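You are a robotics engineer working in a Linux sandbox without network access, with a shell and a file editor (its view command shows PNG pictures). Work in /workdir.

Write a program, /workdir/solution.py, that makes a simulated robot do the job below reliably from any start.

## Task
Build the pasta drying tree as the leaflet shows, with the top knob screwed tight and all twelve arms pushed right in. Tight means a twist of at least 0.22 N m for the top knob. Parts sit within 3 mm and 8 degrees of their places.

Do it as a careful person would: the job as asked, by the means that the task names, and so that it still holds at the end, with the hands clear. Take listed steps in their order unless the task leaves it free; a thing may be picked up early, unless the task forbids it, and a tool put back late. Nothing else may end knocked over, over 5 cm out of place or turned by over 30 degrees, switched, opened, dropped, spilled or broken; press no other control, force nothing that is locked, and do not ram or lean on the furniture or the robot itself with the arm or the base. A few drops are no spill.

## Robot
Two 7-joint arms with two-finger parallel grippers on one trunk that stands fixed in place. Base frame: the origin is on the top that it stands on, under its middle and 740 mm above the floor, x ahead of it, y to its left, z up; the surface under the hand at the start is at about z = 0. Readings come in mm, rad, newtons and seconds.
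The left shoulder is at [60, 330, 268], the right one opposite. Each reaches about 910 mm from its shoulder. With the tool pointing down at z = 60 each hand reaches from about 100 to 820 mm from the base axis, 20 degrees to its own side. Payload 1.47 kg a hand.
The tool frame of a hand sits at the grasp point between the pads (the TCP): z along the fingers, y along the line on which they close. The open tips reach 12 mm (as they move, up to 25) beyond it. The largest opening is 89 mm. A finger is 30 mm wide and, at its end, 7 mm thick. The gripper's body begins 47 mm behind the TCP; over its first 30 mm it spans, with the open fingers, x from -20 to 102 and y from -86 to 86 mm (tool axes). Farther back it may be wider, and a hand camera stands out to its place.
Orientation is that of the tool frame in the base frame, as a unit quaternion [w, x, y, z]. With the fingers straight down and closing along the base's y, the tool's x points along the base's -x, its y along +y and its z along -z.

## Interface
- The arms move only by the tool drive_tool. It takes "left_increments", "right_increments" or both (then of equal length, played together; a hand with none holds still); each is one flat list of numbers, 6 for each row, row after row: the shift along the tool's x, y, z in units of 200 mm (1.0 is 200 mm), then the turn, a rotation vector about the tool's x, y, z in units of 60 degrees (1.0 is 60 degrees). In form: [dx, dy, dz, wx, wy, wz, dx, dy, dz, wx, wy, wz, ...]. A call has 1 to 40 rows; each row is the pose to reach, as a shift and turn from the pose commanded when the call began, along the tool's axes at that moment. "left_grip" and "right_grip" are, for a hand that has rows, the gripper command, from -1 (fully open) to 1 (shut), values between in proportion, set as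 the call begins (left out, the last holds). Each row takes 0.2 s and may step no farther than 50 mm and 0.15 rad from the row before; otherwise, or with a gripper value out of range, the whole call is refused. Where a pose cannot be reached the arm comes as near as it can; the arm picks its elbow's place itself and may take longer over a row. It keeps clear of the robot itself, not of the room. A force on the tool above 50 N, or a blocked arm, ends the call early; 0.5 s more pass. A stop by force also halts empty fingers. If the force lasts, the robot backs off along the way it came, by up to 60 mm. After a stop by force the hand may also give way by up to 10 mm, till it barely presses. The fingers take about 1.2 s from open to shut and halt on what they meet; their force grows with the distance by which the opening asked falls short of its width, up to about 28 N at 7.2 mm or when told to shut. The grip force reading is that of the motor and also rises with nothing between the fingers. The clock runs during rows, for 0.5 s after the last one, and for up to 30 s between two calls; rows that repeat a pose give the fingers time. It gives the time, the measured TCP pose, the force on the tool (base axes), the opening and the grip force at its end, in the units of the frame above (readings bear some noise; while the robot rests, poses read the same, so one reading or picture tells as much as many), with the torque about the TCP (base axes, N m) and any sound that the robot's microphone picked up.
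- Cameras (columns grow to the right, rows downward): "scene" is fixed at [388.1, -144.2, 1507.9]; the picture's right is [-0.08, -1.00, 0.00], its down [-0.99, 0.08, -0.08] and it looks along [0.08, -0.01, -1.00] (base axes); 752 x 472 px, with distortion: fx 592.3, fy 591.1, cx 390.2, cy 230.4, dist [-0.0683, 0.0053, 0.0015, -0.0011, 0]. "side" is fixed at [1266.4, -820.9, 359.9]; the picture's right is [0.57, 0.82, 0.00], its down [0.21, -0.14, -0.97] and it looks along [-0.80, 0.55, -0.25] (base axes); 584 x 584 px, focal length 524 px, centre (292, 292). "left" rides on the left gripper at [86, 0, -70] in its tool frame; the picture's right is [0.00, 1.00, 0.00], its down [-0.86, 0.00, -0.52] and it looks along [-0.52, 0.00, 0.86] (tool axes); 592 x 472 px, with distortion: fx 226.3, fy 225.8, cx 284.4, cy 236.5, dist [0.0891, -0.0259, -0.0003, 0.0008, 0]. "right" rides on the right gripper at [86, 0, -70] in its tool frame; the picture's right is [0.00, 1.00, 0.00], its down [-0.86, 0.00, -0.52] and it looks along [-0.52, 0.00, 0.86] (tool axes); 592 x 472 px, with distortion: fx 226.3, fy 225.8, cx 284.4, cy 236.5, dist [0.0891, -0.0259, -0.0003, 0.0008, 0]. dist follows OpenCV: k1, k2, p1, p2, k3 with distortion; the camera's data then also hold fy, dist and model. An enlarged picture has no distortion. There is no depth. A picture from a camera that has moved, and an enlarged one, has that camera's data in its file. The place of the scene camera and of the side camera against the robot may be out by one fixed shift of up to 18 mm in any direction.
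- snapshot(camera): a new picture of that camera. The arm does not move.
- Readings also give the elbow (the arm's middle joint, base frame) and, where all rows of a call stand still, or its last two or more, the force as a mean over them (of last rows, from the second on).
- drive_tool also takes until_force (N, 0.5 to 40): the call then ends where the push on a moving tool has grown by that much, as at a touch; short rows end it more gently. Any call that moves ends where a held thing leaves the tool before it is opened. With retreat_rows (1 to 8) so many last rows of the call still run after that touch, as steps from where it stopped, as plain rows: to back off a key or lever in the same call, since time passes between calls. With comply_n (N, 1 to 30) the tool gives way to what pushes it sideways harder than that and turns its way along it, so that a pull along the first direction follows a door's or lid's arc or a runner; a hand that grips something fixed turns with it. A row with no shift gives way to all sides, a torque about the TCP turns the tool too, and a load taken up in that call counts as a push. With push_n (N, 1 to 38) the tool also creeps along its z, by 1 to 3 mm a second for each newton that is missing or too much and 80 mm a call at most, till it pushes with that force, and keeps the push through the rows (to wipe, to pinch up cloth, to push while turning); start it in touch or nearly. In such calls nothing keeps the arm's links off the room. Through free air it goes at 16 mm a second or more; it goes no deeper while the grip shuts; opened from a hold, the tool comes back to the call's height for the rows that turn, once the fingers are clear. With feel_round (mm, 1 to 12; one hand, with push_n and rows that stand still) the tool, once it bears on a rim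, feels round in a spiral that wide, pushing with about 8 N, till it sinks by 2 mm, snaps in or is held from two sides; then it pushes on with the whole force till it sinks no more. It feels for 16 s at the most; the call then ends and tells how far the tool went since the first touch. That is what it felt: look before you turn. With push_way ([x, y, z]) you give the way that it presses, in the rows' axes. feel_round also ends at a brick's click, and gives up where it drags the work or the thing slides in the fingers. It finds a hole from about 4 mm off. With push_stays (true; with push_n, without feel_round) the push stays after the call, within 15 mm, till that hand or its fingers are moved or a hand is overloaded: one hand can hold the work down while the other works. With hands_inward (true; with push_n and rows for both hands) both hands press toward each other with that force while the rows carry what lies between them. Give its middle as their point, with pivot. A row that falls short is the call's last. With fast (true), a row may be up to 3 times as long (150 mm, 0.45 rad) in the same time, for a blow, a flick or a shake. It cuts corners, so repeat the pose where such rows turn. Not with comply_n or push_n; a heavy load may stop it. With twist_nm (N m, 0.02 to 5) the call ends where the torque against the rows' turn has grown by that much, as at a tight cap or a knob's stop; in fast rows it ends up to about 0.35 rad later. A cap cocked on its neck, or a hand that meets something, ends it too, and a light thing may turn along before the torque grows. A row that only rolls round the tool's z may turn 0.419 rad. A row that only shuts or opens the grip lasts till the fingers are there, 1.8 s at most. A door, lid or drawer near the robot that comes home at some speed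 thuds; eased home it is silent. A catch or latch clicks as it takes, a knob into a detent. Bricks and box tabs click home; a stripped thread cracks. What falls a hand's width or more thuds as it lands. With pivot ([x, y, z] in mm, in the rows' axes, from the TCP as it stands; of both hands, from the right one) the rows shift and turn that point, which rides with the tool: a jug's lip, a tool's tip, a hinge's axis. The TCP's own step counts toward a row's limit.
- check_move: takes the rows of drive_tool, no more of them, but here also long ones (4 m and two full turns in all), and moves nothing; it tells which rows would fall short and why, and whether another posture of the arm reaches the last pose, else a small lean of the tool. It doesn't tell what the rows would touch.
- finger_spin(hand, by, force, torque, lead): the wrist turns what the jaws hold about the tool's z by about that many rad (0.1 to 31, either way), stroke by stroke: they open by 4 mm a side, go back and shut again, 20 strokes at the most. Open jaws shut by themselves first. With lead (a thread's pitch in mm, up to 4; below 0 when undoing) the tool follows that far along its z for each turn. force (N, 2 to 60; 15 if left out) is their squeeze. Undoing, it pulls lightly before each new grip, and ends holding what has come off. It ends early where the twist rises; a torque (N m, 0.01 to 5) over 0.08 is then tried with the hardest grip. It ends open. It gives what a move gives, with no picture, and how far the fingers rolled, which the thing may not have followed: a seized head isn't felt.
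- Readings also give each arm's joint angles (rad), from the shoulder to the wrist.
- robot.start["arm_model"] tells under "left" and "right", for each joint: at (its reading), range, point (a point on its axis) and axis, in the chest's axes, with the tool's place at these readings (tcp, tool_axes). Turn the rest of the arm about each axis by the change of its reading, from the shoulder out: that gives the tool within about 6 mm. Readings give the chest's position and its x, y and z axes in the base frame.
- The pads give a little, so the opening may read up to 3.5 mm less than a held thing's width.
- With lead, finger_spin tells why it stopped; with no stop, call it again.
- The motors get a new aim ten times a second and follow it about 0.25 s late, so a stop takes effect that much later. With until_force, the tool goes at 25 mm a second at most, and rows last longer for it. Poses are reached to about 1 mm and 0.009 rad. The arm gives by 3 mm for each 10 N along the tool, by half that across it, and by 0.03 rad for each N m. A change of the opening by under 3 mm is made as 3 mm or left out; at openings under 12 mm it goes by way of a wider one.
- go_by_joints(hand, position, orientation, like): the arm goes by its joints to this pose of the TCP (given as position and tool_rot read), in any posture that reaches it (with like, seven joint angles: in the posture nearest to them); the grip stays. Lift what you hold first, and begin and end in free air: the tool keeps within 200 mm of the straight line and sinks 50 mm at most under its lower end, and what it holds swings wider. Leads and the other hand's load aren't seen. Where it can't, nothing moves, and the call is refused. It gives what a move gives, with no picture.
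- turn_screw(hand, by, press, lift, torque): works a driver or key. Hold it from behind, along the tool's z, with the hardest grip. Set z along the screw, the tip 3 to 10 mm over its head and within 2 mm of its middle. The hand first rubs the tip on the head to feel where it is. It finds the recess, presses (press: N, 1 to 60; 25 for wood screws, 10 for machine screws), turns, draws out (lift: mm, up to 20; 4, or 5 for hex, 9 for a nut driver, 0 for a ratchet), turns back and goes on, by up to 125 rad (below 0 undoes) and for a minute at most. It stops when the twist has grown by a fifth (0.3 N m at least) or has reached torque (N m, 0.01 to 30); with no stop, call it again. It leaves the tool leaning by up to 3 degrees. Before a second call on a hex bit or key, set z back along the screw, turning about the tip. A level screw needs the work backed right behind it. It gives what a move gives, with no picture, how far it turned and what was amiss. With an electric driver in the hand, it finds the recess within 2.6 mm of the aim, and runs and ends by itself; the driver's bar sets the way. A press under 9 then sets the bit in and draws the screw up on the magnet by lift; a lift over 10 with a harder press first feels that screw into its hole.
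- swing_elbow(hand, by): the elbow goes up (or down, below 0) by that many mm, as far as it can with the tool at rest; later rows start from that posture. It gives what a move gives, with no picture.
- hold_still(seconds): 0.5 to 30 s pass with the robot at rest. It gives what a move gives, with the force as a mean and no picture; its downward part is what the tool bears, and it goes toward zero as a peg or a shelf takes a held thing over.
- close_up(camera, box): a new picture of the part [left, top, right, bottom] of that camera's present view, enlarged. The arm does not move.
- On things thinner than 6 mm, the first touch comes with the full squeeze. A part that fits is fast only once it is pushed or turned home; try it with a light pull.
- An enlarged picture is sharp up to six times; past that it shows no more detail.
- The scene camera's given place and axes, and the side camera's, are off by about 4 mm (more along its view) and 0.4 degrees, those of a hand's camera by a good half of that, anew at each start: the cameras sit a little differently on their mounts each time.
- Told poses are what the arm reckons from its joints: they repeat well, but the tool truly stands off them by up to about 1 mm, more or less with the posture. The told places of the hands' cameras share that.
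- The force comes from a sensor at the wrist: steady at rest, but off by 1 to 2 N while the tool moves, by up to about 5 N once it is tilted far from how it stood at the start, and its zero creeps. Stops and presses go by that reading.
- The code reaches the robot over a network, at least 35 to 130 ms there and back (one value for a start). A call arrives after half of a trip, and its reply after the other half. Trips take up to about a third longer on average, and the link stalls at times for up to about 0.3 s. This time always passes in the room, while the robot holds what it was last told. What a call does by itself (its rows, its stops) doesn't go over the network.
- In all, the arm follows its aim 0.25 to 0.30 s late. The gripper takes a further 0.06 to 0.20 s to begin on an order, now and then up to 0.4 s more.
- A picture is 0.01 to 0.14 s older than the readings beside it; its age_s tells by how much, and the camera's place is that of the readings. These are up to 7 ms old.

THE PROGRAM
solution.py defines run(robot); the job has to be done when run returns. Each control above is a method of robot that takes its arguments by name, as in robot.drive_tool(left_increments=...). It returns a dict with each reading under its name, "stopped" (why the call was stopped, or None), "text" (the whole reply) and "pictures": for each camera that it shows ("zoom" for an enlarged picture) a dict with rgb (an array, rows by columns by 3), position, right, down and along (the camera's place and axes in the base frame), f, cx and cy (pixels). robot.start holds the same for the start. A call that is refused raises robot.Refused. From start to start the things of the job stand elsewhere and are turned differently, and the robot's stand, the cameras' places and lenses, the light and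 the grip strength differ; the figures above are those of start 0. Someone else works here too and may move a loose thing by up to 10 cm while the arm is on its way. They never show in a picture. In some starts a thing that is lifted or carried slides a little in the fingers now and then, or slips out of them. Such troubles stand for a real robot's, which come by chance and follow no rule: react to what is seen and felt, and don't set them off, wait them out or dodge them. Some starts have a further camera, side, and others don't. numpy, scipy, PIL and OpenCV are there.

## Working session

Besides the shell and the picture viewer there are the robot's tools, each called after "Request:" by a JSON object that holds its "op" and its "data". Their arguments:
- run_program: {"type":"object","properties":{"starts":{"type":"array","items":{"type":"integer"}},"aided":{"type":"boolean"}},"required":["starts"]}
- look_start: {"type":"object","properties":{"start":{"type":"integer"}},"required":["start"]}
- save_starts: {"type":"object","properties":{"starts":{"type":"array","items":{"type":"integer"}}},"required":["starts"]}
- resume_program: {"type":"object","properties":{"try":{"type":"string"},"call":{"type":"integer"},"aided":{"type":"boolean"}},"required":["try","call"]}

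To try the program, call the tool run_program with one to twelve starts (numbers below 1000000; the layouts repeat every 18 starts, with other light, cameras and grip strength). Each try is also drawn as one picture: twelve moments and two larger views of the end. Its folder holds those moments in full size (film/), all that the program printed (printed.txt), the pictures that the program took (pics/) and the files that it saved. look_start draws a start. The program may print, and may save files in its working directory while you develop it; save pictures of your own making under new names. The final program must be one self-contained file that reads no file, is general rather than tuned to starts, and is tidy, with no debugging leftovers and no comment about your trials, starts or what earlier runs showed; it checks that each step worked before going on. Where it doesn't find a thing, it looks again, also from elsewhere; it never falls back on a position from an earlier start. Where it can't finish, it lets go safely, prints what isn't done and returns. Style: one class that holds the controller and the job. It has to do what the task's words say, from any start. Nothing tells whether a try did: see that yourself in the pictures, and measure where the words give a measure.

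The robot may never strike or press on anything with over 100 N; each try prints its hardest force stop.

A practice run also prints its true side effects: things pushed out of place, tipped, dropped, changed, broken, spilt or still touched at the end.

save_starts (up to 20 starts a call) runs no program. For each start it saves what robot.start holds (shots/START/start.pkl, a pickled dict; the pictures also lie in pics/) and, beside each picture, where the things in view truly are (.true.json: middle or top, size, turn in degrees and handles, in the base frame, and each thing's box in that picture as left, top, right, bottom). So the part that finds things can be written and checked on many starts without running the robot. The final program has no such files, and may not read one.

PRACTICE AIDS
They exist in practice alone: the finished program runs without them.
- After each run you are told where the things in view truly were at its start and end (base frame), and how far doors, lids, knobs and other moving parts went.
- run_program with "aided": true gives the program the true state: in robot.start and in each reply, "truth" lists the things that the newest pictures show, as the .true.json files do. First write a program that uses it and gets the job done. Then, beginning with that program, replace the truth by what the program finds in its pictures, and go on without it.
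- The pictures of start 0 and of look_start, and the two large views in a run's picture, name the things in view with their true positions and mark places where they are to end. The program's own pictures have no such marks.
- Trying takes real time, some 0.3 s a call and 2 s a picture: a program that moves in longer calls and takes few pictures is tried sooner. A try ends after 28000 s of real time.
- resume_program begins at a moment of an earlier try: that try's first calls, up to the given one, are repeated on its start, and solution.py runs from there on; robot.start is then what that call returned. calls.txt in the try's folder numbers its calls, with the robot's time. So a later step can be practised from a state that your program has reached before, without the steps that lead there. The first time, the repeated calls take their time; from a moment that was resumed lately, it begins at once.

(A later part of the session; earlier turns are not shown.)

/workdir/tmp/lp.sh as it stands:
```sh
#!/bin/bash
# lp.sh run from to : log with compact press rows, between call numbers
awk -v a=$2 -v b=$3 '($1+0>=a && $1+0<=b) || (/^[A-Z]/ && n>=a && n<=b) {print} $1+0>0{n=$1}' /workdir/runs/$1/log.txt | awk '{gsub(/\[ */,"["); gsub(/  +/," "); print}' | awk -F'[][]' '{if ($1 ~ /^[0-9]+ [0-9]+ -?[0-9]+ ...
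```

```bash
cd /workdir; wc -l src/*; cat src/g_arms.py
```

```text
    39 src/a_head.py
   173 src/b_geom.py
    74 src/b_parts.py
   173 src/c_find.py
    89 src/c_room.py
   146 src/c_vision.py
   371 src/d_robot.py
   263 src/e_see.py
   496 src/f_job.py
   335 src/g_arms.py
    70 src/h_main.py
    31 src/t_survey.py
    85 src/z_dev.py
  2345 total

    # ----- the arms

    def racked(self, T):
        """Tells whether an arm lies in a rack, rather than on the table or the foot."""
        return middle('arm', T)[2] > 19 and abs(T[2, 2]) < 2.5 * DEG and self.crowding(middle('arm', T)) < 20

    def choose_arm(self, hand):
        """The taker, the arm, the grip and its awkwardness for the next arm that a hand is to get, or None.

        Each hand uses the arms on its own side, and first those that the tree will overhang."""
        share = sum(hole not in self.arms or hole + 6 not in self.arms for hole in range(6))
        least, choice = np.inf, None
        for rank, part in enumerate(sorted((part for part in self.loose if part[0] == 'arm'), key=partial(farness, hand))):
            stray = not self.racked(part[1])
            urgency = self.crowding(middle(*part[:2])) * (3 if stray and self.slots and part[2] > .6 else 1)
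            for taker, awkward in product(HANDS, (False, True)):
                toil = (rank / 4 + 25 * (rank >= share) + 20 * max(0, .8 - part[2]) - urgency + 8 * (taker != hand)
                        + 99 * bool(self.held[taker]) + (12 if self.slots else 40) * (awkward or taker != hand)
                        + (7 * len(self.detours) + 120 * (self.detours[-2:] == [taker] * 2) if awkward else 22 * stray))
                if toil < least:
                    cost, grip = self.best_grip(taker, part, awkward)
                    if cost + toil < least:
                        least, choice = cost + toil, (taker, part, grip, awkward)
        self.log('choose_arm', hand, least, (choice[0], middle(*choice[1][:2]), choice[3]) if choice else [(middle(*p[:2]).round(), p[2]) for p in self.loose])  #D
        return choice

    def fetch_arm(self, hand):
        """Takes an arm out of a rack. One that lies elsewhere or out of this hand's reach is first brought to a rack."""
        for _ in range(7):
            choice = self.choose_arm(hand)
            if choice is None:
                self.forget(*(part for part in self.loose if part[0] == 'arm'))
                self.suspect(self.tree[:3, 3], 500)
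                break
            taker, guess, grip, awkward = choice
            if self.held[taker]:
                self.put_away(taker, hand)
                continue
            part = self.hover(taker, guess, grip)
            if self.racked(part[1]) == self.racked(guess[1]):
                self.take(taker, part, awkward)
                if awkward or taker != hand:
                    self.put_away(taker, hand)
                if self.racked(part[1]):
                    self.slots.append(level(middle(*part[:2]) * (1, 1, 0) + 22 * UP, part[1][:3, 2] * (1, 1, 0)) @ shift(z=-75))
                if self.held[hand]:
                    return
        raise RuntimeError(f'the {hand} hand did not get an arm')

    def plan_pair(self, tree, hole, samples=90):
        """The cost and the postures for both hands to fill a pair of holes."""
        things = envelope(tree, 2 - hole % 2)
        stages = [shift(*place) @ ARM_GRIP for place in ((0, 70, 45), (35, 35, 45), (-35, 35, 45), (0, 0, HOME), (0, 28, 105))]
        stages.append(shift(z=HOME) @ END_PUSH)
        found = []
        for hand, end in pair(hole).items():
            poses = [tree @ hole_frame(end) @ T for T in stages]
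            cost, ways = self.distinct(hand, *self.postures(hand, poses, things, samples=samples, width=24), 14, .02)
            if not len(cost):
                return np.inf, None
            centres, radii = (part[..., 4:len(ARM_BALLS) + 6, :] for part in np.split(
                np.array([[self.as_capsules(hand, q)[:, 3:] for q in way] for way in ways]), [3], axis=3))
            found.append((cost, ways, centres, radii[0, 0, :, 0]))
        (cost_l, ways_l, centres_l, radii_l), (cost_r, ways_r, centres_r, radii_r) = found
        apart = np.linalg.norm(centres_l[:, None, :, :, None] - centres_r[None, :, :, None], axis=-1)
        gap = (apart - radii_l[:, None] - radii_r).min((2, 3, 4))
        cost = np.where(gap > 25, np.maximum(cost_l[:, None], cost_r) + (np.maximum(0, 60 - gap) / 18) ** 2, np.inf)
        i, j = np.unravel_index(np.argmin(cost), cost.shape)
        return cost[i, j], {'left': ways_l[i], 'right': ways_r[j]}

    def facing_costs(self, site):
        """The cost of filling a pair of holes at a site, for each of the facings; it counts their neighbours in."""
        costs = np.minimum([self.plan_pair(shift(*site) @ turn(z=facing), 0, 45)[0] for facing in FACINGS], 30)
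        return .8 * costs + .2 * ndimage.maximum_filter1d(costs, 3, mode='constant', cval=30)

    def open_holes(self):
        """The holes of the pairs that are not done: those of the lower hub as long as it has any."""
        holes = [hole for hole in range(12) if not all(self.arms.get(end) for end in pair(hole).values())]
        return [hole for hole in holes if hole % 2] or holes

    def choose_pair(self):
        """The right hand's hole of the pair to be filled next. Turns the tree if no pair is handy."""
        def ease(hole, angle=0.):
            return np.interp(wrap(bearing(self.tree[:3, 0]) + angle + hole * 30 * DEG), FACINGS, self.ease, 30, 30)

        if self.ease is None or self.setbacks > 1:
            self.ease = self.facing_costs(self.tree[:3, 3])
            self.log('ease', self.ease.round(1))  #D
        holes = self.open_holes()
        holes = [hole for hole in holes if any(end in self.arms for end in pair(hole).values())] or holes
        for _ in range(2):
            if min(map(ease, holes)) > self.ease.min() + 1:
                for hand in (hand for hand in HANDS if self.held[hand]):
                    self.put_away(hand, hand)
                self.turn_tree(min(np.arange(-90, 91, 5) * DEG, key=lambda angle: min(ease(hole, angle) for hole in holes) + abs(angle) / 3))
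        best = min(holes, key=ease)
        self.log('pair', best, round(np.degrees(wrap(bearing(self.tree[:3, 0]) + best * 30 * DEG))), ease(best))  #D
        for hand, end in pair(best).items():
            if self.held[hand] and end in self.arms:
                self.put_away(hand, hand)
        return best

    def locate_hub(self, hand, picture, hole):
        """The tree's frame as a picture of a hole's hub shows it, and how sure that is."""
        hub, holes = shift(z=hole_frame(hole)[2, 3]), range(hole % 2, 12, 2)
        shapes = [(self.stack(hub[2, 3] - 20, [h for h in holes if h not in self.arms]), inv(hub))]
        shapes += [(SHAPES['arm'], inv(hub) @ hole_frame(h) @ shift(z=HOME)) for h in self.arms if self.arms[h]]
        frame, share = self.locate(hand, picture, shapes, self.tree @ hub, [4, 4, .5, .01, .01, .07])
        return frame @ inv(hub), share

    def locate_hole(self, hand, picture, tree, hole):
        """The frame of a hole, from its hub alone: the arms, which have some play, only hide parts of it."""
        hub = shift(z=hole_frame(hole)[2, 3])
        rods = np.array([capsule('arm', tree @ hole_frame(h) @ shift(z=HOME + 12)) for h in self.arms]).reshape(-1, 7)
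        shape = self.stack(hub[2, 3] - 20, [h for h in range(hole % 2, 12, 2) if h not in self.arms])
        picture = dict(picture, blockers=np.vstack([picture['blockers'], beads(rods + [0, 0, 0, 0, 0, 0, 2])]))
        frame = self.locate(hand, picture, [(shape, inv(hub))], tree @ hub, [1.5, 1.5, .5, .01, .01, .05])[0]
        return frame @ inv(hub) @ hole_frame(hole)

    def around_hole(self, hole, out):
        """Points that frame a hub and the line out of one of its holes."""
        return put(self.tree @ hole_frame(hole), [(x, y, z) for x in (-36, 36) for y in (-16, 16) for z in (-25, out)])

    def face_pair(self, hole):
        """Brings the hands to two opposite holes, with the empty ones open."""
        cost, ways = self.plan_pair(self.tree, hole)
        self.log('face', hole, cost)  #D
        if cost == np.inf or not any(self.enter(hand, ways[hand]) and self.travel(OTHER[hand], ways[OTHER[hand]][0])
                                     for hand in HANDS):
            raise RuntimeError('the hands found no way to the tree')
        empty = [hand for hand in HANDS if not self.held[hand]]
        if empty:
            self.grip(empty, 38)

    def aim_pair(self, hole):
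        """The frames of two opposite holes, as each hand's camera shows them. An empty hand takes hold of the arm there."""
        def viewpoint(hand, end):
            """A held arm is seen best beside the trunk, on the side away from the wand."""
            aside = np.copysign(35, -hole_frame(end)[0, 0])
            return self.tree @ hole_frame(end) @ (shift(aside, 35, 45) if self.held[hand] else shift(0, 45, 30)) @ ARM_GRIP

        for _ in range(3):
            self.go({hand: viewpoint(hand, end) for hand, end in pair(hole).items()}, 15)
            pictures = {hand: self.check_hold(hand, self.around_hole(end, 60)) if self.held[hand]
                        else self.picture(hand, self.around_hole(end, 190)) for hand, end in pair(hole).items()}
            sights = {hand: self.locate_hub(hand, pictures[hand], end) for hand, end in pair(hole).items()}
            if self.settle(sights):
                break
        frames = {hand: self.locate_hole(hand, pictures[hand], sights[hand][0], end) if self.held[hand]
                  else sights[hand][0] @ hole_frame(end) for hand, end in pair(hole).items()}
        self.go({hand: frames[hand] @ (shift(z=45) @ inv(self.held[hand][1]) if self.held[hand] else shift(0, 25, HOME) @ ARM_GRIP)
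                 for hand in HANDS}, 15)
        for hand, end in pair(hole).items():
            if not self.held[hand]:
                self.steady_arm(hand, end, frames[hand])
        return frames

    def steady_arm(self, hand, hole, frame):
        """Takes hold of the arm that sticks in a hole, and lifts it level."""
        self.go({hand: frame @ shift(0, 0 if self.arms[hole] else -6, HOME) @ ARM_GRIP}, 5, until_force=5)
        self.tare([hand])
        self.grip([hand], 0, 1)
        if abs(self.opening(hand) - GRIPS['arm'][0]) > 4:
            self.grip([hand], 38)
            self.rise(HANDS, 75, 15)
            self.miss_arm(hole)
        self.move({hand: frame @ shift(z=HOME) @ ARM_GRIP}, 3)

    def miss_arm(self, hole):
        """Notes that an arm has fallen from a hole, and ends the step."""
        del self.arms[hole]
        self.suspect(put(self.tree @ hole_frame(hole), 90 * UP), 200)
        raise RuntimeError('an arm is missing from its hole')

    def settle(self, sights):
        """Takes the mean of the tree's frames that the cameras tell, if they agree, else the surer one; tells which."""
        (worse, _), (better, _) = sorted(sights.values(), key=lambda sight: sight[1])
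        apart = offset(inv(better) @ worse)
        agree = np.linalg.norm(apart[:3]) < 5 and abs(apart[5]) < 4 * DEG
        self.tree = better @ nudge(agree * apart / 2)
        self.tree[2, 3] = 0
        return agree

    def turn_tree(self, angle):
        """Turns the tree where it stands, by its upper hub, with the fingers over two empty holes."""
        def look():
            self.tree = self.locate_hub(hand, self.picture(hand, put(self.tree, rim(100, False, 8)[0] + 260 * UP)), 0)[0]
            self.tree[2, 3] = 0

        slack, (width, wide, height) = np.copysign(WIND_UP, angle), GRIPS['walnut']
        stages = [shift(z=80)] + [turn(z=a) for a in np.linspace(0, angle + slack, 4)]
        grips = [downward(put(SEATS['walnut'], height * UP), (hole + 3) * 30 * DEG) for hole in range(0, 12, 2)
                 if not any(end in self.arms for end in pair(hole).values())]
        options = dict(things=self.standing()[:0], width=wide)
        cost, hand, grip = min(((self.effort(hand, [self.tree @ T @ grip for T in stages], **options), hand, grip)
                                for hand in HANDS for grip in grips), key=lambda option: option[0], default=(np.inf,) * 3)
        self.log('turn', np.degrees(angle), hand, cost)  #D
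        if cost == np.inf:
            return
        sweep = [np.r_[put(self.tree, [240 * UP, 255 * UP]).ravel(), 170]]
        self.reach(hand, [self.tree @ T @ grip for T in stages], self.over_tree() + sweep, **options)
        self.move({hand: self.tree @ stages[0] @ grip}, width=wide, rest=2)
        look()
        self.move({hand: self.tree @ shift(z=50) @ grip})
        if self.lower(hand, self.tree @ grip, 5):
            self.grip([hand], 0, 1)
        start, gripped = self.tool(hand), abs(self.opening(hand) - width) < 3.5
        if gripped:
            self.screw(hand, -angle - slack, rest=2)
            self.log('  torque', self.now[hand + '_torque'], self.force(hand))  #D
            self.screw(hand, slack, rest=1)
            self.log('  torque', self.now[hand + '_torque'], self.force(hand))  #D
            self.tree = self.tree @ turn(z=offset(self.tool(hand) @ inv(start))[5])
        self.grip([hand], wide, 1)
        self.rise([hand], 80, 15)
        look()
        if not gripped:
            raise RuntimeError(f'the {hand} hand did not get hold of the hub')

    def start_pair(self, hole):
        """Sticks the held arms into two opposite holes and presses them as far as the fingers' friction allows.

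        The hub floats between the two hands, so only the sum of their distances from it tells whether a tip went in."""
        frames = self.aim_pair(hole)
        holds = {hand: inv(self.tool(hand)) @ frames[hand] @ shift(z=HOME) for hand in HANDS}
        loose = [hand for hand in HANDS if self.held[hand]]
        apart, taps, entries = RIM + (RIM if len(loose) == 2 else HOME), list(TAPS), 0
        while loose and taps:
            across, up = taps.pop(0)
            holds.update({hand: self.held[hand][1] @ turn(x=-up / 200) @ shift(-across, -up) for hand in loose})
            self.go({hand: frames[hand] @ shift(z=RIM + 4 if hand in loose else min(apart - RIM, 24)) @ inv(holds[hand])
                     for hand in HANDS}, 6)
            self.tare(loose)
            felt = dict(frames)
            reached = self.press(felt, holds, 10, apart - 5)[0].sum()
            self.log('tap', across, up, loose, apart, reached)  #D
            if reached > apart - 3.2 and taps:
                apart = max(apart, reached)
                self.press(felt, holds, 0)
                continue
            reached = self.press(felt, holds, 5, 2 * HOME - 4)[0].sum()
            pressed = self.press(felt, holds, 18, reached - 8)[0].sum()
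            both_in = bool(reached < RIM + HOME - 3.5)
            entries += both_in
            pulls = self.press(felt, holds, -3)[1] if entries < 3 else (-3, -3)
            caught = [hand for hand, pull in zip(HANDS, pulls) if hand in loose and pull < -1.2]
            for hand in caught:
                self.held[hand], self.arms[pair(hole)[hand]], frames[hand] = None, False, felt[hand]
                loose.remove(hand)
            self.log('entered', loose, reached, pressed, pulls)  #D
            apart = 2 * RIM if len(loose) == 2 else pressed + .8 + (RIM - HOME) * both_in
            taps = [(across, up)] * both_in + taps
            if not caught and pressed < reached - 4:  # an arm slides in the fingers
                break
        if loose:
            self.move({hand: frames[hand] @ shift(z=48 if hand in loose else min(apart - RIM, 24)) @ inv(holds[hand])
                       for hand in HANDS}, 6)
        else:
            self.press(frames, holds, 30, 2 * HOME - 2)
            self.press(frames, holds, 0)
        if len(loose) < 2:
            self.grip([hand for hand in HANDS if hand not in loose], 38, 1)
        if loose:
            self.rise(HANDS, 75, 15)
            self.passing.update(dict.fromkeys(loose, self.setbacks % 2 == 1))
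            raise RuntimeError('an arm did not go into its hole')

    def inspect_pair(self, hole):
        """Measures two opposite arms from two places each. Returns the holes' frames and the arms' poses."""
        def placed(x):
            return frames[hand] @ shift(z=26) @ turn(x=x[1] + .02, y=x[2]) @ shift(z=x[0] - 11)

        pictures, sights, frames, poses = {hand: [] for hand in HANDS}, {}, {}, {}
        for up, out in ((28, 28), (28, 105)):
            self.go({hand: self.tree @ hole_frame(end) @ shift(0, up, out) @ ARM_GRIP for hand, end in pair(hole).items()}, 20)
            for hand, end in pair(hole).items():
                pictures[hand].append(self.picture(hand, self.around_hole(end, 185)))
        for hand, end in pair(hole).items():
            sights[hand] = self.locate_hub(hand, pictures[hand][0], end)
            frames[hand] = sights[hand][0] @ hole_frame(end)
            x, share = fit(lambda x: [(shape, T, picture) for picture in pictures[hand] for shape, T in (
                (SHAPES['arm'], placed(x)), (self.stack(200), sights[hand][0]))], [5, .045, .03])
            poses[hand] = placed(np.r_[np.clip(x[0], -2, 10), x[1:]])
            self.log('inspect', hand, offset(inv(frames[hand]) @ poses[hand])[2:5] * (1, 57.3, 57.3), share)  #D
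            for picture in pictures[hand]:  #D
                self.draw(picture, [(SHAPES['arm'], poses[hand])])  #D
            if share[::2].mean() < .45:
                self.rise(HANDS, 45)
                self.miss_arm(end)
        self.settle(sights)
        return frames, poses

    def push_pair(self, frames, poses):
        """Pushes two opposite arms by their outer ends, lifting them level first; tells whether they feel right in."""
        holds = dict.fromkeys(HANDS, inv(END_PUSH))
        self.go({hand: poses[hand] @ shift(0, 4, 28) @ END_PUSH for hand in HANDS}, 15, width=0)
        self.go({hand: poses[hand] @ shift(z=4) @ END_PUSH for hand in HANDS}, 8)
        self.tare(HANDS)
        self.press(poses, holds, 4, -12)
        self.move({hand: frames[hand] @ shift(z=(inv(frames[hand]) @ self.tool(hand) @ holds[hand])[2, 3]) @ END_PUSH
                   for hand in HANDS}, 3)
        for force in (37, 45):
            radii, pushes = self.press(frames, holds, force, 2 * HOME - 8)
            self.log('pressed', radii, radii.sum(), pushes)  #D
            if radii.sum() < 2 * HOME - 2:
                break
        self.press(frames, holds, 0)
        self.move({hand: frames[hand] @ shift(0, 5, 40) @ END_PUSH for hand in HANDS}, 10, 0)
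        self.move({hand: frames[hand] @ shift(0, 40, 95) @ ARM_GRIP for hand in HANDS}, 15, 0, width=38)
        return pushes.min() > 33 and abs(radii.sum() - 2 * HOME + 3.5) < 2.3

    def fit_pair(self):
        """Fills two opposite holes at once, so that the two pushes cancel and the tree stays standing."""
        if not self.search(['arm'], 1) and self.lacking('arm', 1) > 10 - len(self.arms):
            self.search(['arm'], 8)
        hole = self.choose_pair()
        for hand, end in list(pair(hole).items()) * 2:
            if end not in self.arms and not self.held[hand]:
                self.fetch_arm(hand)
        if not all(self.held[hand] or end in self.arms for hand, end in pair(hole).items()):
            raise RuntimeError('the hands did not get an arm each')
        self.face_pair(hole)
        if any(self.held.values()):
            self.start_pair(hole)
        for pushes in range(3):
            frames, poses = self.inspect_pair(hole)
            home = pushes and all((inv(frames[hand]) @ poses[hand])[2, 3] < HOME + 1.4 for hand in HANDS)
            home = home or (pushes < 2 and self.push_pair(frames, poses))
            if home:
                break
        self.rise(HANDS, 45)
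        if not home:
            raise RuntimeError('two arms are not right in')
        self.arms.update(dict.fromkeys(pair(hole).values(), True))
```

```bash
cd /workdir; cat runs/035_start146/printed.txt | tail -30; grep -c measure runs/035_start149/log.txt; cat tmp/ed.py; cat tmp/lg.sh
```

```text
Could not stand the foot: the left hand did not get hold of the arm
Could not fit the spacer: the left hand did not get hold of the spacer
Could not fit the spacer: the right hand did not get hold of the spacer
Could not push in 2 arms: an arm did not go into its hole
Could not push in 2 arms: an arm did not go into its hole
Could not push in 2 arms: the arm met nothing to lie on
Could not push in 2 arms: the arm met nothing to lie on
Could not push in 2 arms: the arm met nothing to lie on
Could not push in 2 arms: the arm met nothing to lie on
Could not push in 2 arms: the arm met nothing to lie on
Could not push in 2 arms: the arm met nothing to lie on
Could not push in 2 arms: the left hand found no way
Could not clear the left hand: the left hand found no way
Could not clear the left hand: the arm met nothing to lie on
Not done: push in 2 arms
54
def sub(f,a,b):
    f='/workdir/src/'+f.replace('.py','')+'.py'; s=open(f).read(); assert s.count(a)==1,(f,s.count(a),a); open(f,'w').write(s.replace(a,b))
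def method(f,name,new):
    """replaces a def (method or function) by new text"""
    import re
    f='/workdir/src/'+f.replace('.py','')+'.py'; s=open(f).read()
    m=re.search(r'^( *)def '+name+r'\(',s,re.M); assert m,name
    e=re.compile(r'\n\n+(?='+(' {0,%d}'%len(m[1]))+r'\S)').search(s,m.end())
    end=e.start()+1 if e else len(s)
    new=new.strip('\n')
    if new: s=s[:m.start()]+new+'\n'+s[end:]
    else: s=s[:m.start()-1]+s[end:]
    open(f,'w').write(s)
#!/bin/bash
# lg.sh run from to [width]: log without press rows
bash /workdir/tmp/lp.sh $1 $2 $3 ${4:-200} | grep -v -E "^[0-9]+ [0-9]+ +-?[0-9]+ +[-0-9]"
```

```bash
cd /workdir; cat src/f_job.py
```

```text
    # ----- taking and putting down

    def grips(self, name, T, awkward):
        """Poses of the tool in a loose part's frame; awkward ones serve only to bring the part to a better place."""
        if name not in RODS:
            return [downward(UP * (GRIPS[name][2] - 12 + 7 * np.sin(lean)), side * 30 * DEG, lean) @ shift(z=-12)
                    for lean in np.array((0, 25, 45) if awkward else (0,)) * DEG for side in range(12)
                    if name != 'foot' or side % 6 in (0, 1, 5)]
        along, above = dict(post=(120, 8), wand=(95, 16), arm=(75, None))[name]
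        if awkward:
            spots, leans = ((75, 123, 27, 138, 12), (0, 25, 45, 58)) if name == 'arm' else ((along,), (0, 25, 45))
            return [table_grip(name, T, spot, lean * DEG, flip) for spot in spots for lean in leans for flip in (0, np.pi)]
        if name == 'arm':
            return ([ARM_GRIP, END_FOR_END @ ARM_GRIP] if self.racked(T)
                    else [table_grip(name, T, 75 + 25 * np.cos(flip), 30 * DEG, flip) for flip in (0, np.pi)])
        return [rod_grip(along, max(above, 27 - middle(name, T)[2]), lean * DEG) for lean in (40, 30, 50)]

    def best_grip(self, hand, part, awkward, things=None):
        """The cost of the best way in which a hand can take a part, and that grip."""
        name, T, _ = part
        width, best = GRIPS[name][1], (np.inf, None)
        others = [capsule(*other[:2]) for other in self.loose if other is not part] + [np.r_[[-1e4] * 6, 0]]
        if self.tree is not None:
            others.append(np.r_[put(self.tree, [0 * UP, 20 * UP]).ravel(), bulk('foot')[2]])
        failed = [tips for place, tips in self.blocked if np.linalg.norm((place - middle(name, T))[:2]) < 15]
        for i, grip in enumerate(self.grips(name, T, awkward)):
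            at = finger_ends(T @ grip, width)
            cost = (np.clip(13 - capsule_gaps(at, np.array(others)).min(), 0, 20) / 3) ** 2
            cost += 20 * sum(np.linalg.norm(at - tips[:, None], axis=2).min() < 14 for tips in failed)
            if awkward:
                cost += 4 * (1 + (T @ grip)[2, 2]) * (1 + 3 * (name in RODS)) + abs(grip[2, 3] - 75) / 9 * (name == 'arm')
            elif name in ('post', 'wand'):
                cost += 3 * (i > 0)
            if name not in RODS:
                cost += 2 * (self.bare[cells_under(at)] <= 0).mean()
            if cost < best[0]:
                cost += self.effort(hand, [short_of(name, T @ grip, 70), T @ grip], things=things, width=width)
                best = min(best, (cost, grip), key=lambda option: option[0])
        return best

    def hover(self, hand, part, grip):
        """Brings the open hand over a part and measures that part."""
        name, T, _ = part
        above = short_of(name, T @ grip, 70)
        view = [np.r_[middle(name, T), put(above, CAMERA[:3, 3]), 70]]
        if self.opening(hand) > GRIPS[name][1] + 20:
            self.grip([hand], GRIPS[name][1])
        self.reach(hand, [above, T @ grip], view, width=GRIPS[name][1])
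        self.move({hand: above}, width=GRIPS[name][1], rest=2)
        return self.measure(hand, part)

    def take(self, hand, part, awkward):
        """Takes the part under the hand, with the grip that is nearest to the hand's pose."""
        name, T, _ = part
        goal = min((T @ grip for grip in self.grips(name, T, awkward)),
                   key=lambda G: np.linalg.norm(offset(inv(self.tool(hand)) @ short_of(name, G, 70)) * np.repeat([1, 900], 3)))
        if name not in RODS:
            goal = pose(put(goal, 12 * UP), self.tool(hand)[:3, :3]) @ shift(z=-12)
        self.move({hand: short_of(name, goal, 42)})
        if not self.lower(hand, goal, 5):
            self.rise([hand], 1.5)
        there = np.linalg.norm((self.tool(hand) - goal)[:3, 3]) < 6 + 3 * (self.setbacks > 3)
        if there:
            self.grip([hand], 0, 2)
        self.log('take', hand, name, offset(inv(goal) @ self.tool(hand))[:3], self.opening(hand))  #D
        self.forget(part)
        if not there or abs(self.opening(hand) - GRIPS[name][0]) > 3.5:
            self.grip([hand], GRIPS[name][1])
            self.move({hand: short_of(name, goal, 80)})
            self.blocked.append((middle(name, T), finger_ends(goal, GRIPS[name][1])))
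            self.phantoms.append((name, middle(name, T)))
            self.note(name, T, 2.)
            raise RuntimeError(f'the {hand} hand did not get hold of the {name}')
        if name == 'arm' and T[:3, 2] @ goal[:3, 0] > 0:
            T = T @ END_FOR_END
        hold, self.source[hand], self.passing[hand] = inv(self.tool(hand)) @ T, T, awkward and name != 'foot'
        centre = (0, 0, np.clip(inv(hold)[2, 3], 0, length(name)))
        self.held[hand] = name, shift(y=-put(hold, centre)[1]) @ hold
        if name not in RODS:
            self.bare[distance_from(part, MAP) < 20] = 2
        elif name == 'arm' and not self.racked(T):
            self.bare = np.where(distance_from(part, MAP) < 28, self.bare.clip(0), self.bare)
        if name != 'foot':
            self.rise([hand], 12, 6)
            self.move({hand: short_of(name, self.tool(hand), 70)}, rest=0)
            self.still_holds(hand)

    def let_go(self, hand, back=0., up=75.):
        """Opens the fingers and takes them clear: back along themselves, then up."""
        self.grip([hand], GRIPS[self.held[hand][0]][1], 1)
        self.held[hand] = None
        if back:
            self.move({hand: self.tool(hand) @ shift(z=-back)}, 15, 0)
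        self.rise([hand], up, 15)

    def put_away(self, hand, user, avoid=None):
        """Lays the held part where the hand named user can take it well: an arm into a rack, if one has room."""
        def way(T):
            return [shift(z=80) @ T @ inv(hold), T @ inv(hold)]

        name, hold = self.held[hand]
        options = [(0, T) for T in self.handy_places(HANDS if self.detours else {hand, user}, name, avoid)] + [(15, self.source[hand])]
        options = [(cost + min(self.best_grip(user, (name, T, 0), False)[0], 20), T) for cost, T in options]
        between_rails = name == 'arm' and abs(put(inv(hold), 18 * UP)[2] - 75) < 28
        for slot in self.slots * bool(between_rails):
            cost = self.best_grip(user, (name, slot, 0), False)[0] + self.crowding(middle(name, slot)) - 16 - 8 * len(self.detours)
            options += [(cost, slot), (cost, slot @ END_FOR_END)]
        place = min(options, key=lambda option: option[0] + self.effort(hand, way(option[1])))[1]
        self.log('put_away', hand, user, name, middle(name, place))  #D
        self.reach(hand, way(place))
        self.check_hold(hand)
        goal = place @ inv(self.held[hand][1])
        self.move({hand: shift(z=30) @ goal})
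        self.detours = self.detours + [hand] if self.slots and not self.racked(place) else []
        self.slots = [T for T in self.slots if np.linalg.norm(middle('arm', T) - middle(name, place)) > 15]
        if all(self.lower(hand, shift(z=-depth) @ goal, 3) for depth in (1.5, 10)):
            self.bare[distance_from((name, place), MAP) < 60] = -2
            self.rise([hand], 90)
            raise RuntimeError(f'the {name} met nothing to lie on')
        self.let_go(hand)
        self.note(name, place, 2.)

    def crowding(self, places):
        """How much the tree, once it has its arms, is in the way of a hand at some places."""
        return 0. if self.tree is None else np.maximum(0, 300 - np.linalg.norm((places - self.tree[:3, 3])[..., :2], axis=-1)) / 10

    def inland(self, points):
        """How far some points lie from the table's edge."""
        return ndimage.distance_transform_edt(hull(self.table))[cells_under(points)] * MAP_CELL

    def free_room(self, ignore=()):
        """For each cell of the map, the radius of the bare table around it, if some parts were gone."""
        bare, taken = self.bare > 0, np.zeros(MAP_SHAPE[:2], bool)
        for part in self.loose:
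            gaps = distance_from(part, MAP)
            if any(part is gone for gone in ignore):
                bare |= gaps < 28
            else:
                taken |= gaps < 4
        if self.tree is not None:
            taken |= np.linalg.norm(MAP - self.tree[:3, 3] * (1, 1, 0), axis=2) < 110
        bare = ndimage.median_filter(bare & ~taken, 3) & ndimage.binary_erosion(self.table, iterations=2)
        return ndimage.distance_transform_edt(bare) * MAP_CELL

    def handy_places(self, hands, name, avoid):
        """Some poses on the bare table for a part, well within the reach of some hands."""
        free = self.free_room() > (38 if name in RODS else 52)
        if avoid is not None:
            free &= np.linalg.norm(MAP - avoid, axis=2) > (200 if name in RODS else 140)
        spots, places = MAP[free], []
        cost = np.max([np.abs(np.linalg.norm((spots - SHOULDER[hand])[:, :2], axis=1) - 420) for hand in hands], 0)
        cost += np.maximum(0, 200 - spots[:, 0]) + self.crowding(spots) * (20 if name in RODS else 5)
        cost += 3 * np.maximum(0, 150 - self.inland(spots)) * (name in RODS)
        for at in spots[np.argsort(cost + 80 * self.random.random(len(cost)))]:
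            for angle in np.arange(6) * 60 * DEG + self.random.random():
                T = (level(at + bulk(name)[2] * UP, heading(angle)) @ shift(z=-length(name) / 2) if name in RODS
                     else shift(*at) @ turn(z=angle))
                places += [T] * bool(free[cells_under(put(T, np.linspace(0, length(name), 9)[:, None] * UP))].all())
            if len(places) >= 24:
                break
        return places

    def holder(self, name):
        return next((hand for hand in HANDS if self.held[hand] and self.held[hand][0] == name), None)

    def best_take(self, part, awkward, later=None):
        """Cost, hand and grip of the best way to take a part; later tells each hand's cost of what follows."""
        options = [(cost + (later[hand] if later else 0), hand, grip) for hand in HANDS if not self.held[hand]
                   for cost, grip in [self.best_grip(hand, part, awkward)]]
        self.log('  takes', part[0], awkward, later, [(h, round(c, 1)) for c, h, _ in options])  #D
        return min(options, key=lambda option: option[0], default=(np.inf, None, None))

    def pick_up(self, part, awkward, later=None):
        """Takes a part with the hand that suits it best, and returns that hand."""
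        cost, hand, grip = self.best_take(part, awkward, later)
        if cost == np.inf:
            self.forget(part)
            self.suspect(middle(*part[:2]), 130)
            raise RuntimeError(f'the {part[0]} is out of reach')
        self.take(hand, self.hover(hand, part, grip), awkward)
        return hand

    # ----- the foot and the trunk

    def movable(self):
        """The parts that may be laid elsewhere to make room for the foot: those that lie in no rack or cradle."""
        return [part for part in self.loose if part[0] not in RODS or part[0] == 'arm' and part[2] > 1 and not self.racked(part[1])]

    def rack_cost(self, site):
        """How hard it is for the hands to get at a few places in the racks, once the whole tree stands at a site."""
        arms, things = [part for part in self.loose if part[0] == 'arm' and self.racked(part[1])], envelope(shift(*site), 2)
        costs = [sorted([self.best_grip(hand, part, False, things)[0] for part in arms] + [12] * 3)[:3] for hand in HANDS]
        return (np.clip(costs, 3, 12) - 3).mean()

    def choose_site(self, foot):
        """A place for the tree at which the hands can face each other, away from the shoulders and the rods."""
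        def apart(point):
            return np.linalg.norm((places - point)[:, :2], axis=1)

        def beyond(value, scale):
            return (np.maximum(0, value) / scale) ** 2

        here, room = foot[1][:3, 3] * (1, 1, 0), self.free_room(self.movable())
        places, room = np.vstack([here, MAP[room > 72]]), np.r_[99, room[room > 72]]
        obstacles = sum(distance_from(part, places) < 105 if any(part is other for other in self.movable())
                        else beyond(97 - distance_from(part, places), 2) for part in self.loose if part is not foot and part[2] > .5)
        sweep = np.minimum(capsule_gaps(places + 223 * UP, MAST[5:]), self.room[..., 22][cells_under(places)] + 10)
        toil = ((apart(here) > 0) * (2.5 + apart(here) / 400 + obstacles + beyond(97 - room, 6)) + beyond(172 - sweep, 2)
                + sum(beyond(335 - apart(SHOULDER[hand]), 18) for hand in HANDS)
                + sum(np.maximum(0, 240 - apart(middle(name, T))) / {'arm': 120, 'wand': 80}.get(name, np.inf)
                      for name, T, _ in self.loose))
        x, y = places[:, 0], np.abs(places[:, 1])
        guess = toil + beyond(330 - x, 70) + beyond(x - 480, 60) + beyond(y - 230, 70)
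        rated = []
        for i in np.argsort(guess):
            if len(rated) < 12 and all(np.linalg.norm(places[i] - place) > 35 for _, place in rated):
                rated.append((1.5 * (self.facing_costs(places[i]).min() + self.rack_cost(places[i])) + toil[i], places[i]))
                self.log('site', places[i], rated[-1][0], toil[i], room[i])  #D
                if min(cost for cost, _ in rated) < guess[i] + 1:
                    break
        cost, site = min(rated, key=lambda option: option[0])
        if cost > 18 and self.setbacks < 2:
            self.suspect((300, 0, 0), 300)
            self.glance(self.unseen * self.table * (self.bare <= 0))
            raise RuntimeError('no good place for the tree is known')
        return site

    def place_foot(self):
        """Leaves the foot where it is or, if the tree could not be built there, clears a better place or brings it there."""
        if not self.holder('foot'):
            foot = self.find('foot')
            self.site = self.choose_site(foot)
            if np.linalg.norm(self.site[:2] - foot[1][:2, 3]) < 1:
                self.forget(foot)
                self.tree = foot[1]
                return
            obstacles = [part for part in self.movable() if part is not foot and distance_from(part, self.site[None]) < 105]
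            for part in obstacles:
                hand = self.pick_up(part, True, {hand: farness(hand, part) / 30 for hand in HANDS})
                self.put_away(hand, hand, self.site)
            if obstacles:
                self.glance(np.float32(np.linalg.norm(MAP - self.site, axis=2) < 100))
                return
            later = {hand: min(self.effort(hand, [downward(self.site + z * UP, side) for z in (110, 45)]) for side in range(6))
                     for hand in HANDS}
            self.pick_up(self.find('foot'), True, later)
        hand = self.holder('foot')
        self.carry_foot(hand)
        T = self.tool(hand) @ self.held[hand][1]
        self.let_go(hand)
        foot = self.measure(hand, ('foot', shift(*T[:2, 3]) @ turn(z=bearing(T[:3, 0])), 1))
        if np.linalg.norm(foot[1][:3, 3] - self.site) > 15:
            raise RuntimeError('the foot did not get to its place')
        self.forget(foot)
        self.tree = foot[1]

    def carry_foot(self, hand):
        """Carries the heavy foot to the site, upright and low over the table, and sets it down."""
        def carried(spin):
            return [shift(*place + height * UP) @ turn(z=angle) @ shift(*-here) @ self.tool(hand)
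                    for place, angle in zip(way, np.linspace(0, spin, len(way)))]

        def leeway(spin):
            Q, least = self.joints(hand)[None], 1.
            for T in carried(spin)[2::3]:
                Q, there = follow(hand, Q, T)
                least = min(least, joint_room(Q).min() if there[0] else -1, Q[0, 3] - .4)
            return min(least, .5) - abs(spin) / 20

        here = (self.tool(hand) @ self.held[hand][1])[:3, 3] * (1, 1, 0)
        posts = np.array([(0, 0, 0, 0, 0, 0, 55)] + [np.r_[np.tile(SHOULDER[h] * (1, 1, 0), 2), 64] for h in HANDS])
        ways = [np.vstack([np.linspace(here, via, 12, False), np.linspace(via, self.site, 24)])
                for via in [(2 * here + self.site) / 3] + [here + 150 * heading(k * 15 * DEG) for k in range(24)]]
        way = max(ways, key=lambda way: min(capsule_gaps(way[3:], posts).min(), 110)
                  - np.linalg.norm(np.diff(way, axis=0), axis=1).sum() / 100)
        height = 8 if (self.free_room()[cells_under(way)] > 80).all() else 50
        rows = carried(max(np.arange(-120, 121, 30) * DEG, key=leeway))
        self.make_way(OTHER[hand], np.array([np.r_[place, place + 400 * UP, 130] for place in way[::5]]))
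        self.rise([hand], height, 5)
        for first in range(0, 36, 9):
            self.still_holds(hand)
            if not self.drive({hand: rows[first:first + 9]}):
                break
        self.still_holds(hand)
        self.lower(hand, shift(z=-height - 3) @ self.tool(hand), 14)

    def gather(self):
        """Lays the parts nearer that the tree would keep the hands from, and stray arms that could roll off the table."""
        def exposed(name, T, _):
            return name == 'arm' and not self.racked(T) and self.inland(put(T, [0 * UP, 150 * UP])).min() < 75

        def shut_out(part):
            things = envelope(self.tree, 2 * (part[0] == 'arm' and not self.crowding(middle(*part[:2]))))
            return not any(self.best_grip(hand, part, awkward, things)[0] < 16 for hand in HANDS for awkward in (False, True))

        for part in list(self.loose):
            if self.setbacks < 3 and part[2] > .6 and (exposed(*part) or shut_out(part)) and self.best_take(part, True)[0] < np.inf:
                hand = self.pick_up(part, True)
                self.put_away(hand, hand)
        self.gathered = True

    def seatings(self, name, hold):
        """For each turn in which a part fits: that turn, and the tool's poses on the way there."""
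        entry = 44 if name in RODS else 294
        heights = np.array([entry + (60 if name in RODS else 65), entry + 30, SEATS[name][2, 3] + 6 * (name == 'cherry')])
        count = 6 if name in ('post', 'cherry', 'walnut') else 12
        for spin in np.arange(count) * 2 * np.pi / count:
            poses = [self.tree @ shift(SEATS[name][0, 3], 0, z) @ turn(z=spin) @ inv(hold) for z in heights]
            after = [shift(z=-55)] * (name in RODS) + [turn(z=roll) for roll in (1.2, 0, -1.2)] * (name == 'knob')
            yield spin, poses + [poses[-1] @ T for T in after]

    def best_seating(self, hand, name, hold):
        """Cost, turn and tool poses of the best way to fit a part; the wand's fingers have to pass the post."""
        options = [(self.effort(hand, poses, load=(name, hold), things=self.standing()[int(name not in RODS):])
                    + 6 * max(0, .3 + poses[-1][:3, 2] @ self.tree[:3, 0]) * (name == 'wand'), spin, poses)
                   for spin, poses in self.seatings(name, hold)]
        return min(options, key=lambda option: option[0])

    def over_tree(self):
        """The space that a hand needs over the tree, as capsules."""
        return [np.r_[put(self.tree, [300 * UP, 500 * UP]).ravel(), 125]]

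    def mount_part(self, name):
        """Puts one of the trunk's parts in its place. The knob stays in the fingers."""
        later = {hand: self.best_seating(hand, name, inv(self.grips(name, shift(z=22), False)[0]))[0] for hand in HANDS}
        user = min(HANDS, key=later.get)
        if not self.holder(name):
            part = self.find(name)
            if self.best_take(part, False, later)[0] > self.best_take(part, True)[0] + later[user] + 6:
                self.put_away(self.pick_up(part, True), user)
            self.pick_up(self.find(name), False, later)
        hand = self.holder(name)
        hold = self.held[hand][1]
        _, spin, poses = self.best_seating(hand, name, hold)
        entry = shift(SEATS[name][0, 3], 0, 44 if name in RODS else 294)
        view = [np.r_[put(self.tree @ entry, (0, 0, 0)), put(poses[0], CAMERA[:3, 3]), 50]] + self.over_tree()
        self.passing[hand] = self.setbacks % 2 == 1
        self.reach(hand, poses, view, things=self.standing()[int(name not in RODS):])
        if name == 'knob':
            self.screw(hand, self.free_roll(hand, -1))
            spin = bearing((inv(self.tree) @ self.tool(hand) @ hold)[:3, 0])
        aim, beyond = self.aim_part(hand, entry, spin)
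        if not any(self.slide_in(hand, shift(*aside * beyond) @ aim) for aside in (0, 2.3, -2.3, 4.6, -4.6)):
            self.rise([hand], 60, 15)
            raise RuntimeError(f'the {name} does not go in')
        self.passing[hand] = False
        if name in RODS:
            self.drop_rod(hand)
        elif name != 'knob':
            self.let_go(hand, up=365 - self.tool(hand)[2, 3])
        self.fitted.append(name)

    def aim_part(self, hand, entry, spin):
        """Holds a part over its place. Returns its pose as it enters, and the way in which the camera is least sure."""
        name, hold = self.held[hand]
        frame = self.tree @ entry
        self.go({hand: frame @ shift(z=14 if name in RODS else 65) @ turn(z=spin) @ inv(hold)}, 15)
        if name == 'post':
            shapes, shown, sigma = [(SHAPES['foot'], inv(entry))], (26, -26, 4), [6, 6, .5, 1e-4, 1e-4, .08]
        elif name == 'wand':
            shapes, shown, sigma = [(CUP, shift(z=-26))], (20, -26, 4), [4, 4, .5, 1e-4, 1e-4, 1e-4]
        else:
            shapes, shown, sigma = [(self.stack(185), inv(entry))], (30, -75, 4), [4, 4, .5, .01, .01, .05]
        picture = self.check_hold(hand, put(frame, np.vstack([rim(shown[0], False, 8)[0] + z * UP for z in shown[1:]])))
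        frame = self.locate(hand, picture, shapes, frame, sigma)[0]
        if name != 'wand':
            self.tree = frame @ inv(entry)
            self.tree[2, 3] = 0
        return frame @ turn(z=spin), unit((frame - picture['eye'])[:3, 3] * (1, 1, 0))

    def slide_in(self, hand, frame):
        """Lowers the held part from the pose at which it enters; tells whether it went in. If not, it is lifted again."""
        name, hold = self.held[hand]
        self.move({hand: frame @ shift(z=10) @ inv(hold)}, 15, 0)
        self.move({hand: frame @ shift(z=4) @ inv(hold)}, 4)
        self.tare([hand])
        seat = SEATS[name][2, 3] - (44 if name in RODS else 294) + {'cherry': 6, 'knob': 7.5}.get(name, 0)
        frames, holds = {hand: frame}, {hand: hold}
        for _ in range(4):
            careful = (0, 100) if name in RODS + ('knob',) else (-seat - 16, 100)
            self.lower(hand, frames[hand] @ shift(z=seat - 2 * (name != 'cherry')) @ inv(hold), 5, careful)
            self.still_holds(hand)
            height = (inv(frame) @ self.tool(hand) @ hold)[2, 3]
            self.log('seat', name, height, height - seat, self.force(hand))  #D
            if name == 'knob':
                return self.start_thread(hand)
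            if height < (-7 if name == 'post' else seat + 2.5):
                return True
            if not self.wriggle(frames, holds, height - 2.5):
                break
        self.rise([hand], 6 - self.press(frames, holds, 0)[0][0], 5)
        return False

    def wriggle(self, frames, holds, floor):
        """Turns a part that is stuck to and fro under a light push; tells whether it sank to floor."""
        hand, = frames
        twists = [side * (base + step) for base in range(0, 6 + 12 * min(self.setbacks, 2), 6)
                  for side in (1, -1) for step in (3, 6)]
        for change in np.diff([0] + twists) * DEG:
            if self.press(frames, holds, 6, floor)[0][0] < floor:
                return True
            turned = frames[hand] @ turn(z=change)
            self.move({hand: turned @ inv(frames[hand]) @ self.tool(hand)})
            frames[hand] = turned
        return self.press(frames, holds, 6, floor)[0][0] < floor

    def drop_rod(self, hand):
        """Lets the post or the wand, which a firm grip may jam, slide home by its weight, and makes sure that it did."""
        name, gripping = self.held[hand][0], self.tool(hand)
        seat = self.tree @ SEATS[name]
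        self.grip([hand], GRIPS[name][0] + 6, 2)
        self.let_go(hand, 55, 40)
        picture = self.picture(hand, put(seat, [(x, y, z) for x in (-20, 20) for y in (-20, 20) for z in (15, .9 * length(name))]))
        x, share = fit(lambda x: [(SHAPES[name], seat @ nudge(x), picture)], [2, 2, 8, .02, .02, .05])
        self.log('stands', name, x[:3], np.degrees(x[3:]), share)  #D
        self.draw(picture, [(SHAPES[name], seat @ nudge(x))])  #D
        if share[0] < .4:
            self.suspect(self.tree[:3, 3], 250)
            raise RuntimeError(f'the {name} does not stand')
        if name == 'post' and x[2] > 4:
            self.move({hand: gripping @ shift(z=-40)})
            self.move({hand: gripping}, 10)
            self.grip([hand], 0, 1)
            self.held[hand] = name, inv(self.tool(hand)) @ seat @ nudge(x)
            self.rise([hand], 60, 8)
            raise RuntimeError('the post is stuck')

    def free_roll(self, hand, side):
        """How far the tool can roll to one side, with the arm, which swings along, clear of everything."""
        things, other = self.standing(), self.as_capsules(OTHER[hand], self.joints(OTHER[hand]))
        Q, angle = self.joints(hand)[None], 0.
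        least = min(10, self.clearance(hand, Q, things, other, 0, True)[0] - 5)
        while side * (Q[0] * MIRROR[hand])[6] < 2.2 and abs(angle) < 6:
            Q, there = follow(hand, Q, self.tool(hand) @ turn(z=angle + side * .15))
            if not there[0] or joint_room(Q).min() < .1 or self.clearance(hand, Q, things, other, 0, True)[0] < least:
                break
            angle += side * .15
        return angle

    def screw(self, hand, angle, lead=0., rest=0, **options):
        """Turns the tool clockwise about the tree's axis and lowers it along a thread; tells whether it got there."""
        angles = np.linspace(0, -angle, int(abs(angle) / .14) + 2)[1:]
        rows = [self.tree @ shift(z=lead * a / (2 * np.pi)) @ turn(z=a) @ inv(self.tree) @ self.tool(hand) for a in angles]
        return self.drive({hand: rows + rows[-1:] * rest}, **options)

    def bear_down(self, hand, force):
        """Pushes what the hand holds straight down with a force."""
        self.press({hand: shift(*self.tool(hand)[:3, 3])}, {hand: pose(R=self.tool(hand)[:3, :3].T)}, force)

    def start_thread(self, hand):
        """Gives the knob a first turn, and tells by a light pull whether its thread has caught."""
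        self.bear_down(hand, 4)
        self.screw(hand, self.free_roll(hand, 1), PITCH, twist_nm=.15)
        self.bear_down(hand, 0)
        self.move({hand: shift(z=3) @ self.tool(hand)}, 3, 3)
        caught = (self.force(hand) - self.zero[hand])[2] < -.9
        self.log('thread', self.force(hand) - self.zero[hand], self.tool(hand)[:3, 3], self.joints(hand))  #D
        self.rise([hand], -3 if caught else 6, 3)
        if not caught:
            self.screw(hand, self.free_roll(hand, -1), twist_nm=.15)
        return caught

    def screw_knob(self):
        """Turns the knob down in strokes till it is tight. Bearing down on it keeps the foot from turning along."""
        def twist():
            return self.now[hand + '_torque'][2] - free

        hand = self.holder('knob')
        if not hand:
            self.fitted.remove('knob')
            raise RuntimeError('the knob is gone')
        for _ in range(40):
            self.grip([hand], 48)
            T, back = self.tool(hand), self.free_roll(hand, -1)
            centred = downward(np.r_[self.tree[:2, 3], T[2, 3]], bearing(T[:3, 0]))
            self.move({hand: centred}, rest=0)
            self.drive({hand: [self.tool(hand) @ turn(z=a) for a in np.linspace(0, back, int(abs(back) / .4) + 2)[1:]]})
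            self.tare([hand])
            free = self.now[hand + '_torque'][2]
            self.grip([hand], 0, 1)
            self.still_holds(hand)
            ran = self.screw(hand, self.free_roll(hand, 1), PITCH, twist_nm=.12)
            self.log('stroke', self.tool(hand)[:3, 3], self.joints(hand), self.force(hand), round(twist(), 3), self.opening(hand), ran)  #D
            if not ran:
                self.bear_down(hand, 8)
                twists = []
                while len(twists) < 20 and max(twists, default=0) < .3:
                    self.screw(hand, .03, rest=2)
                    twists.append(twist())
                self.log('twists', np.array(twists), self.force(hand), self.tool(hand)[:3, 3])  #D
                if max(twists) > .26:
                    self.tight = True
                    self.let_go(hand, up=60)
                    return
        raise RuntimeError('the knob does not get tight')
```

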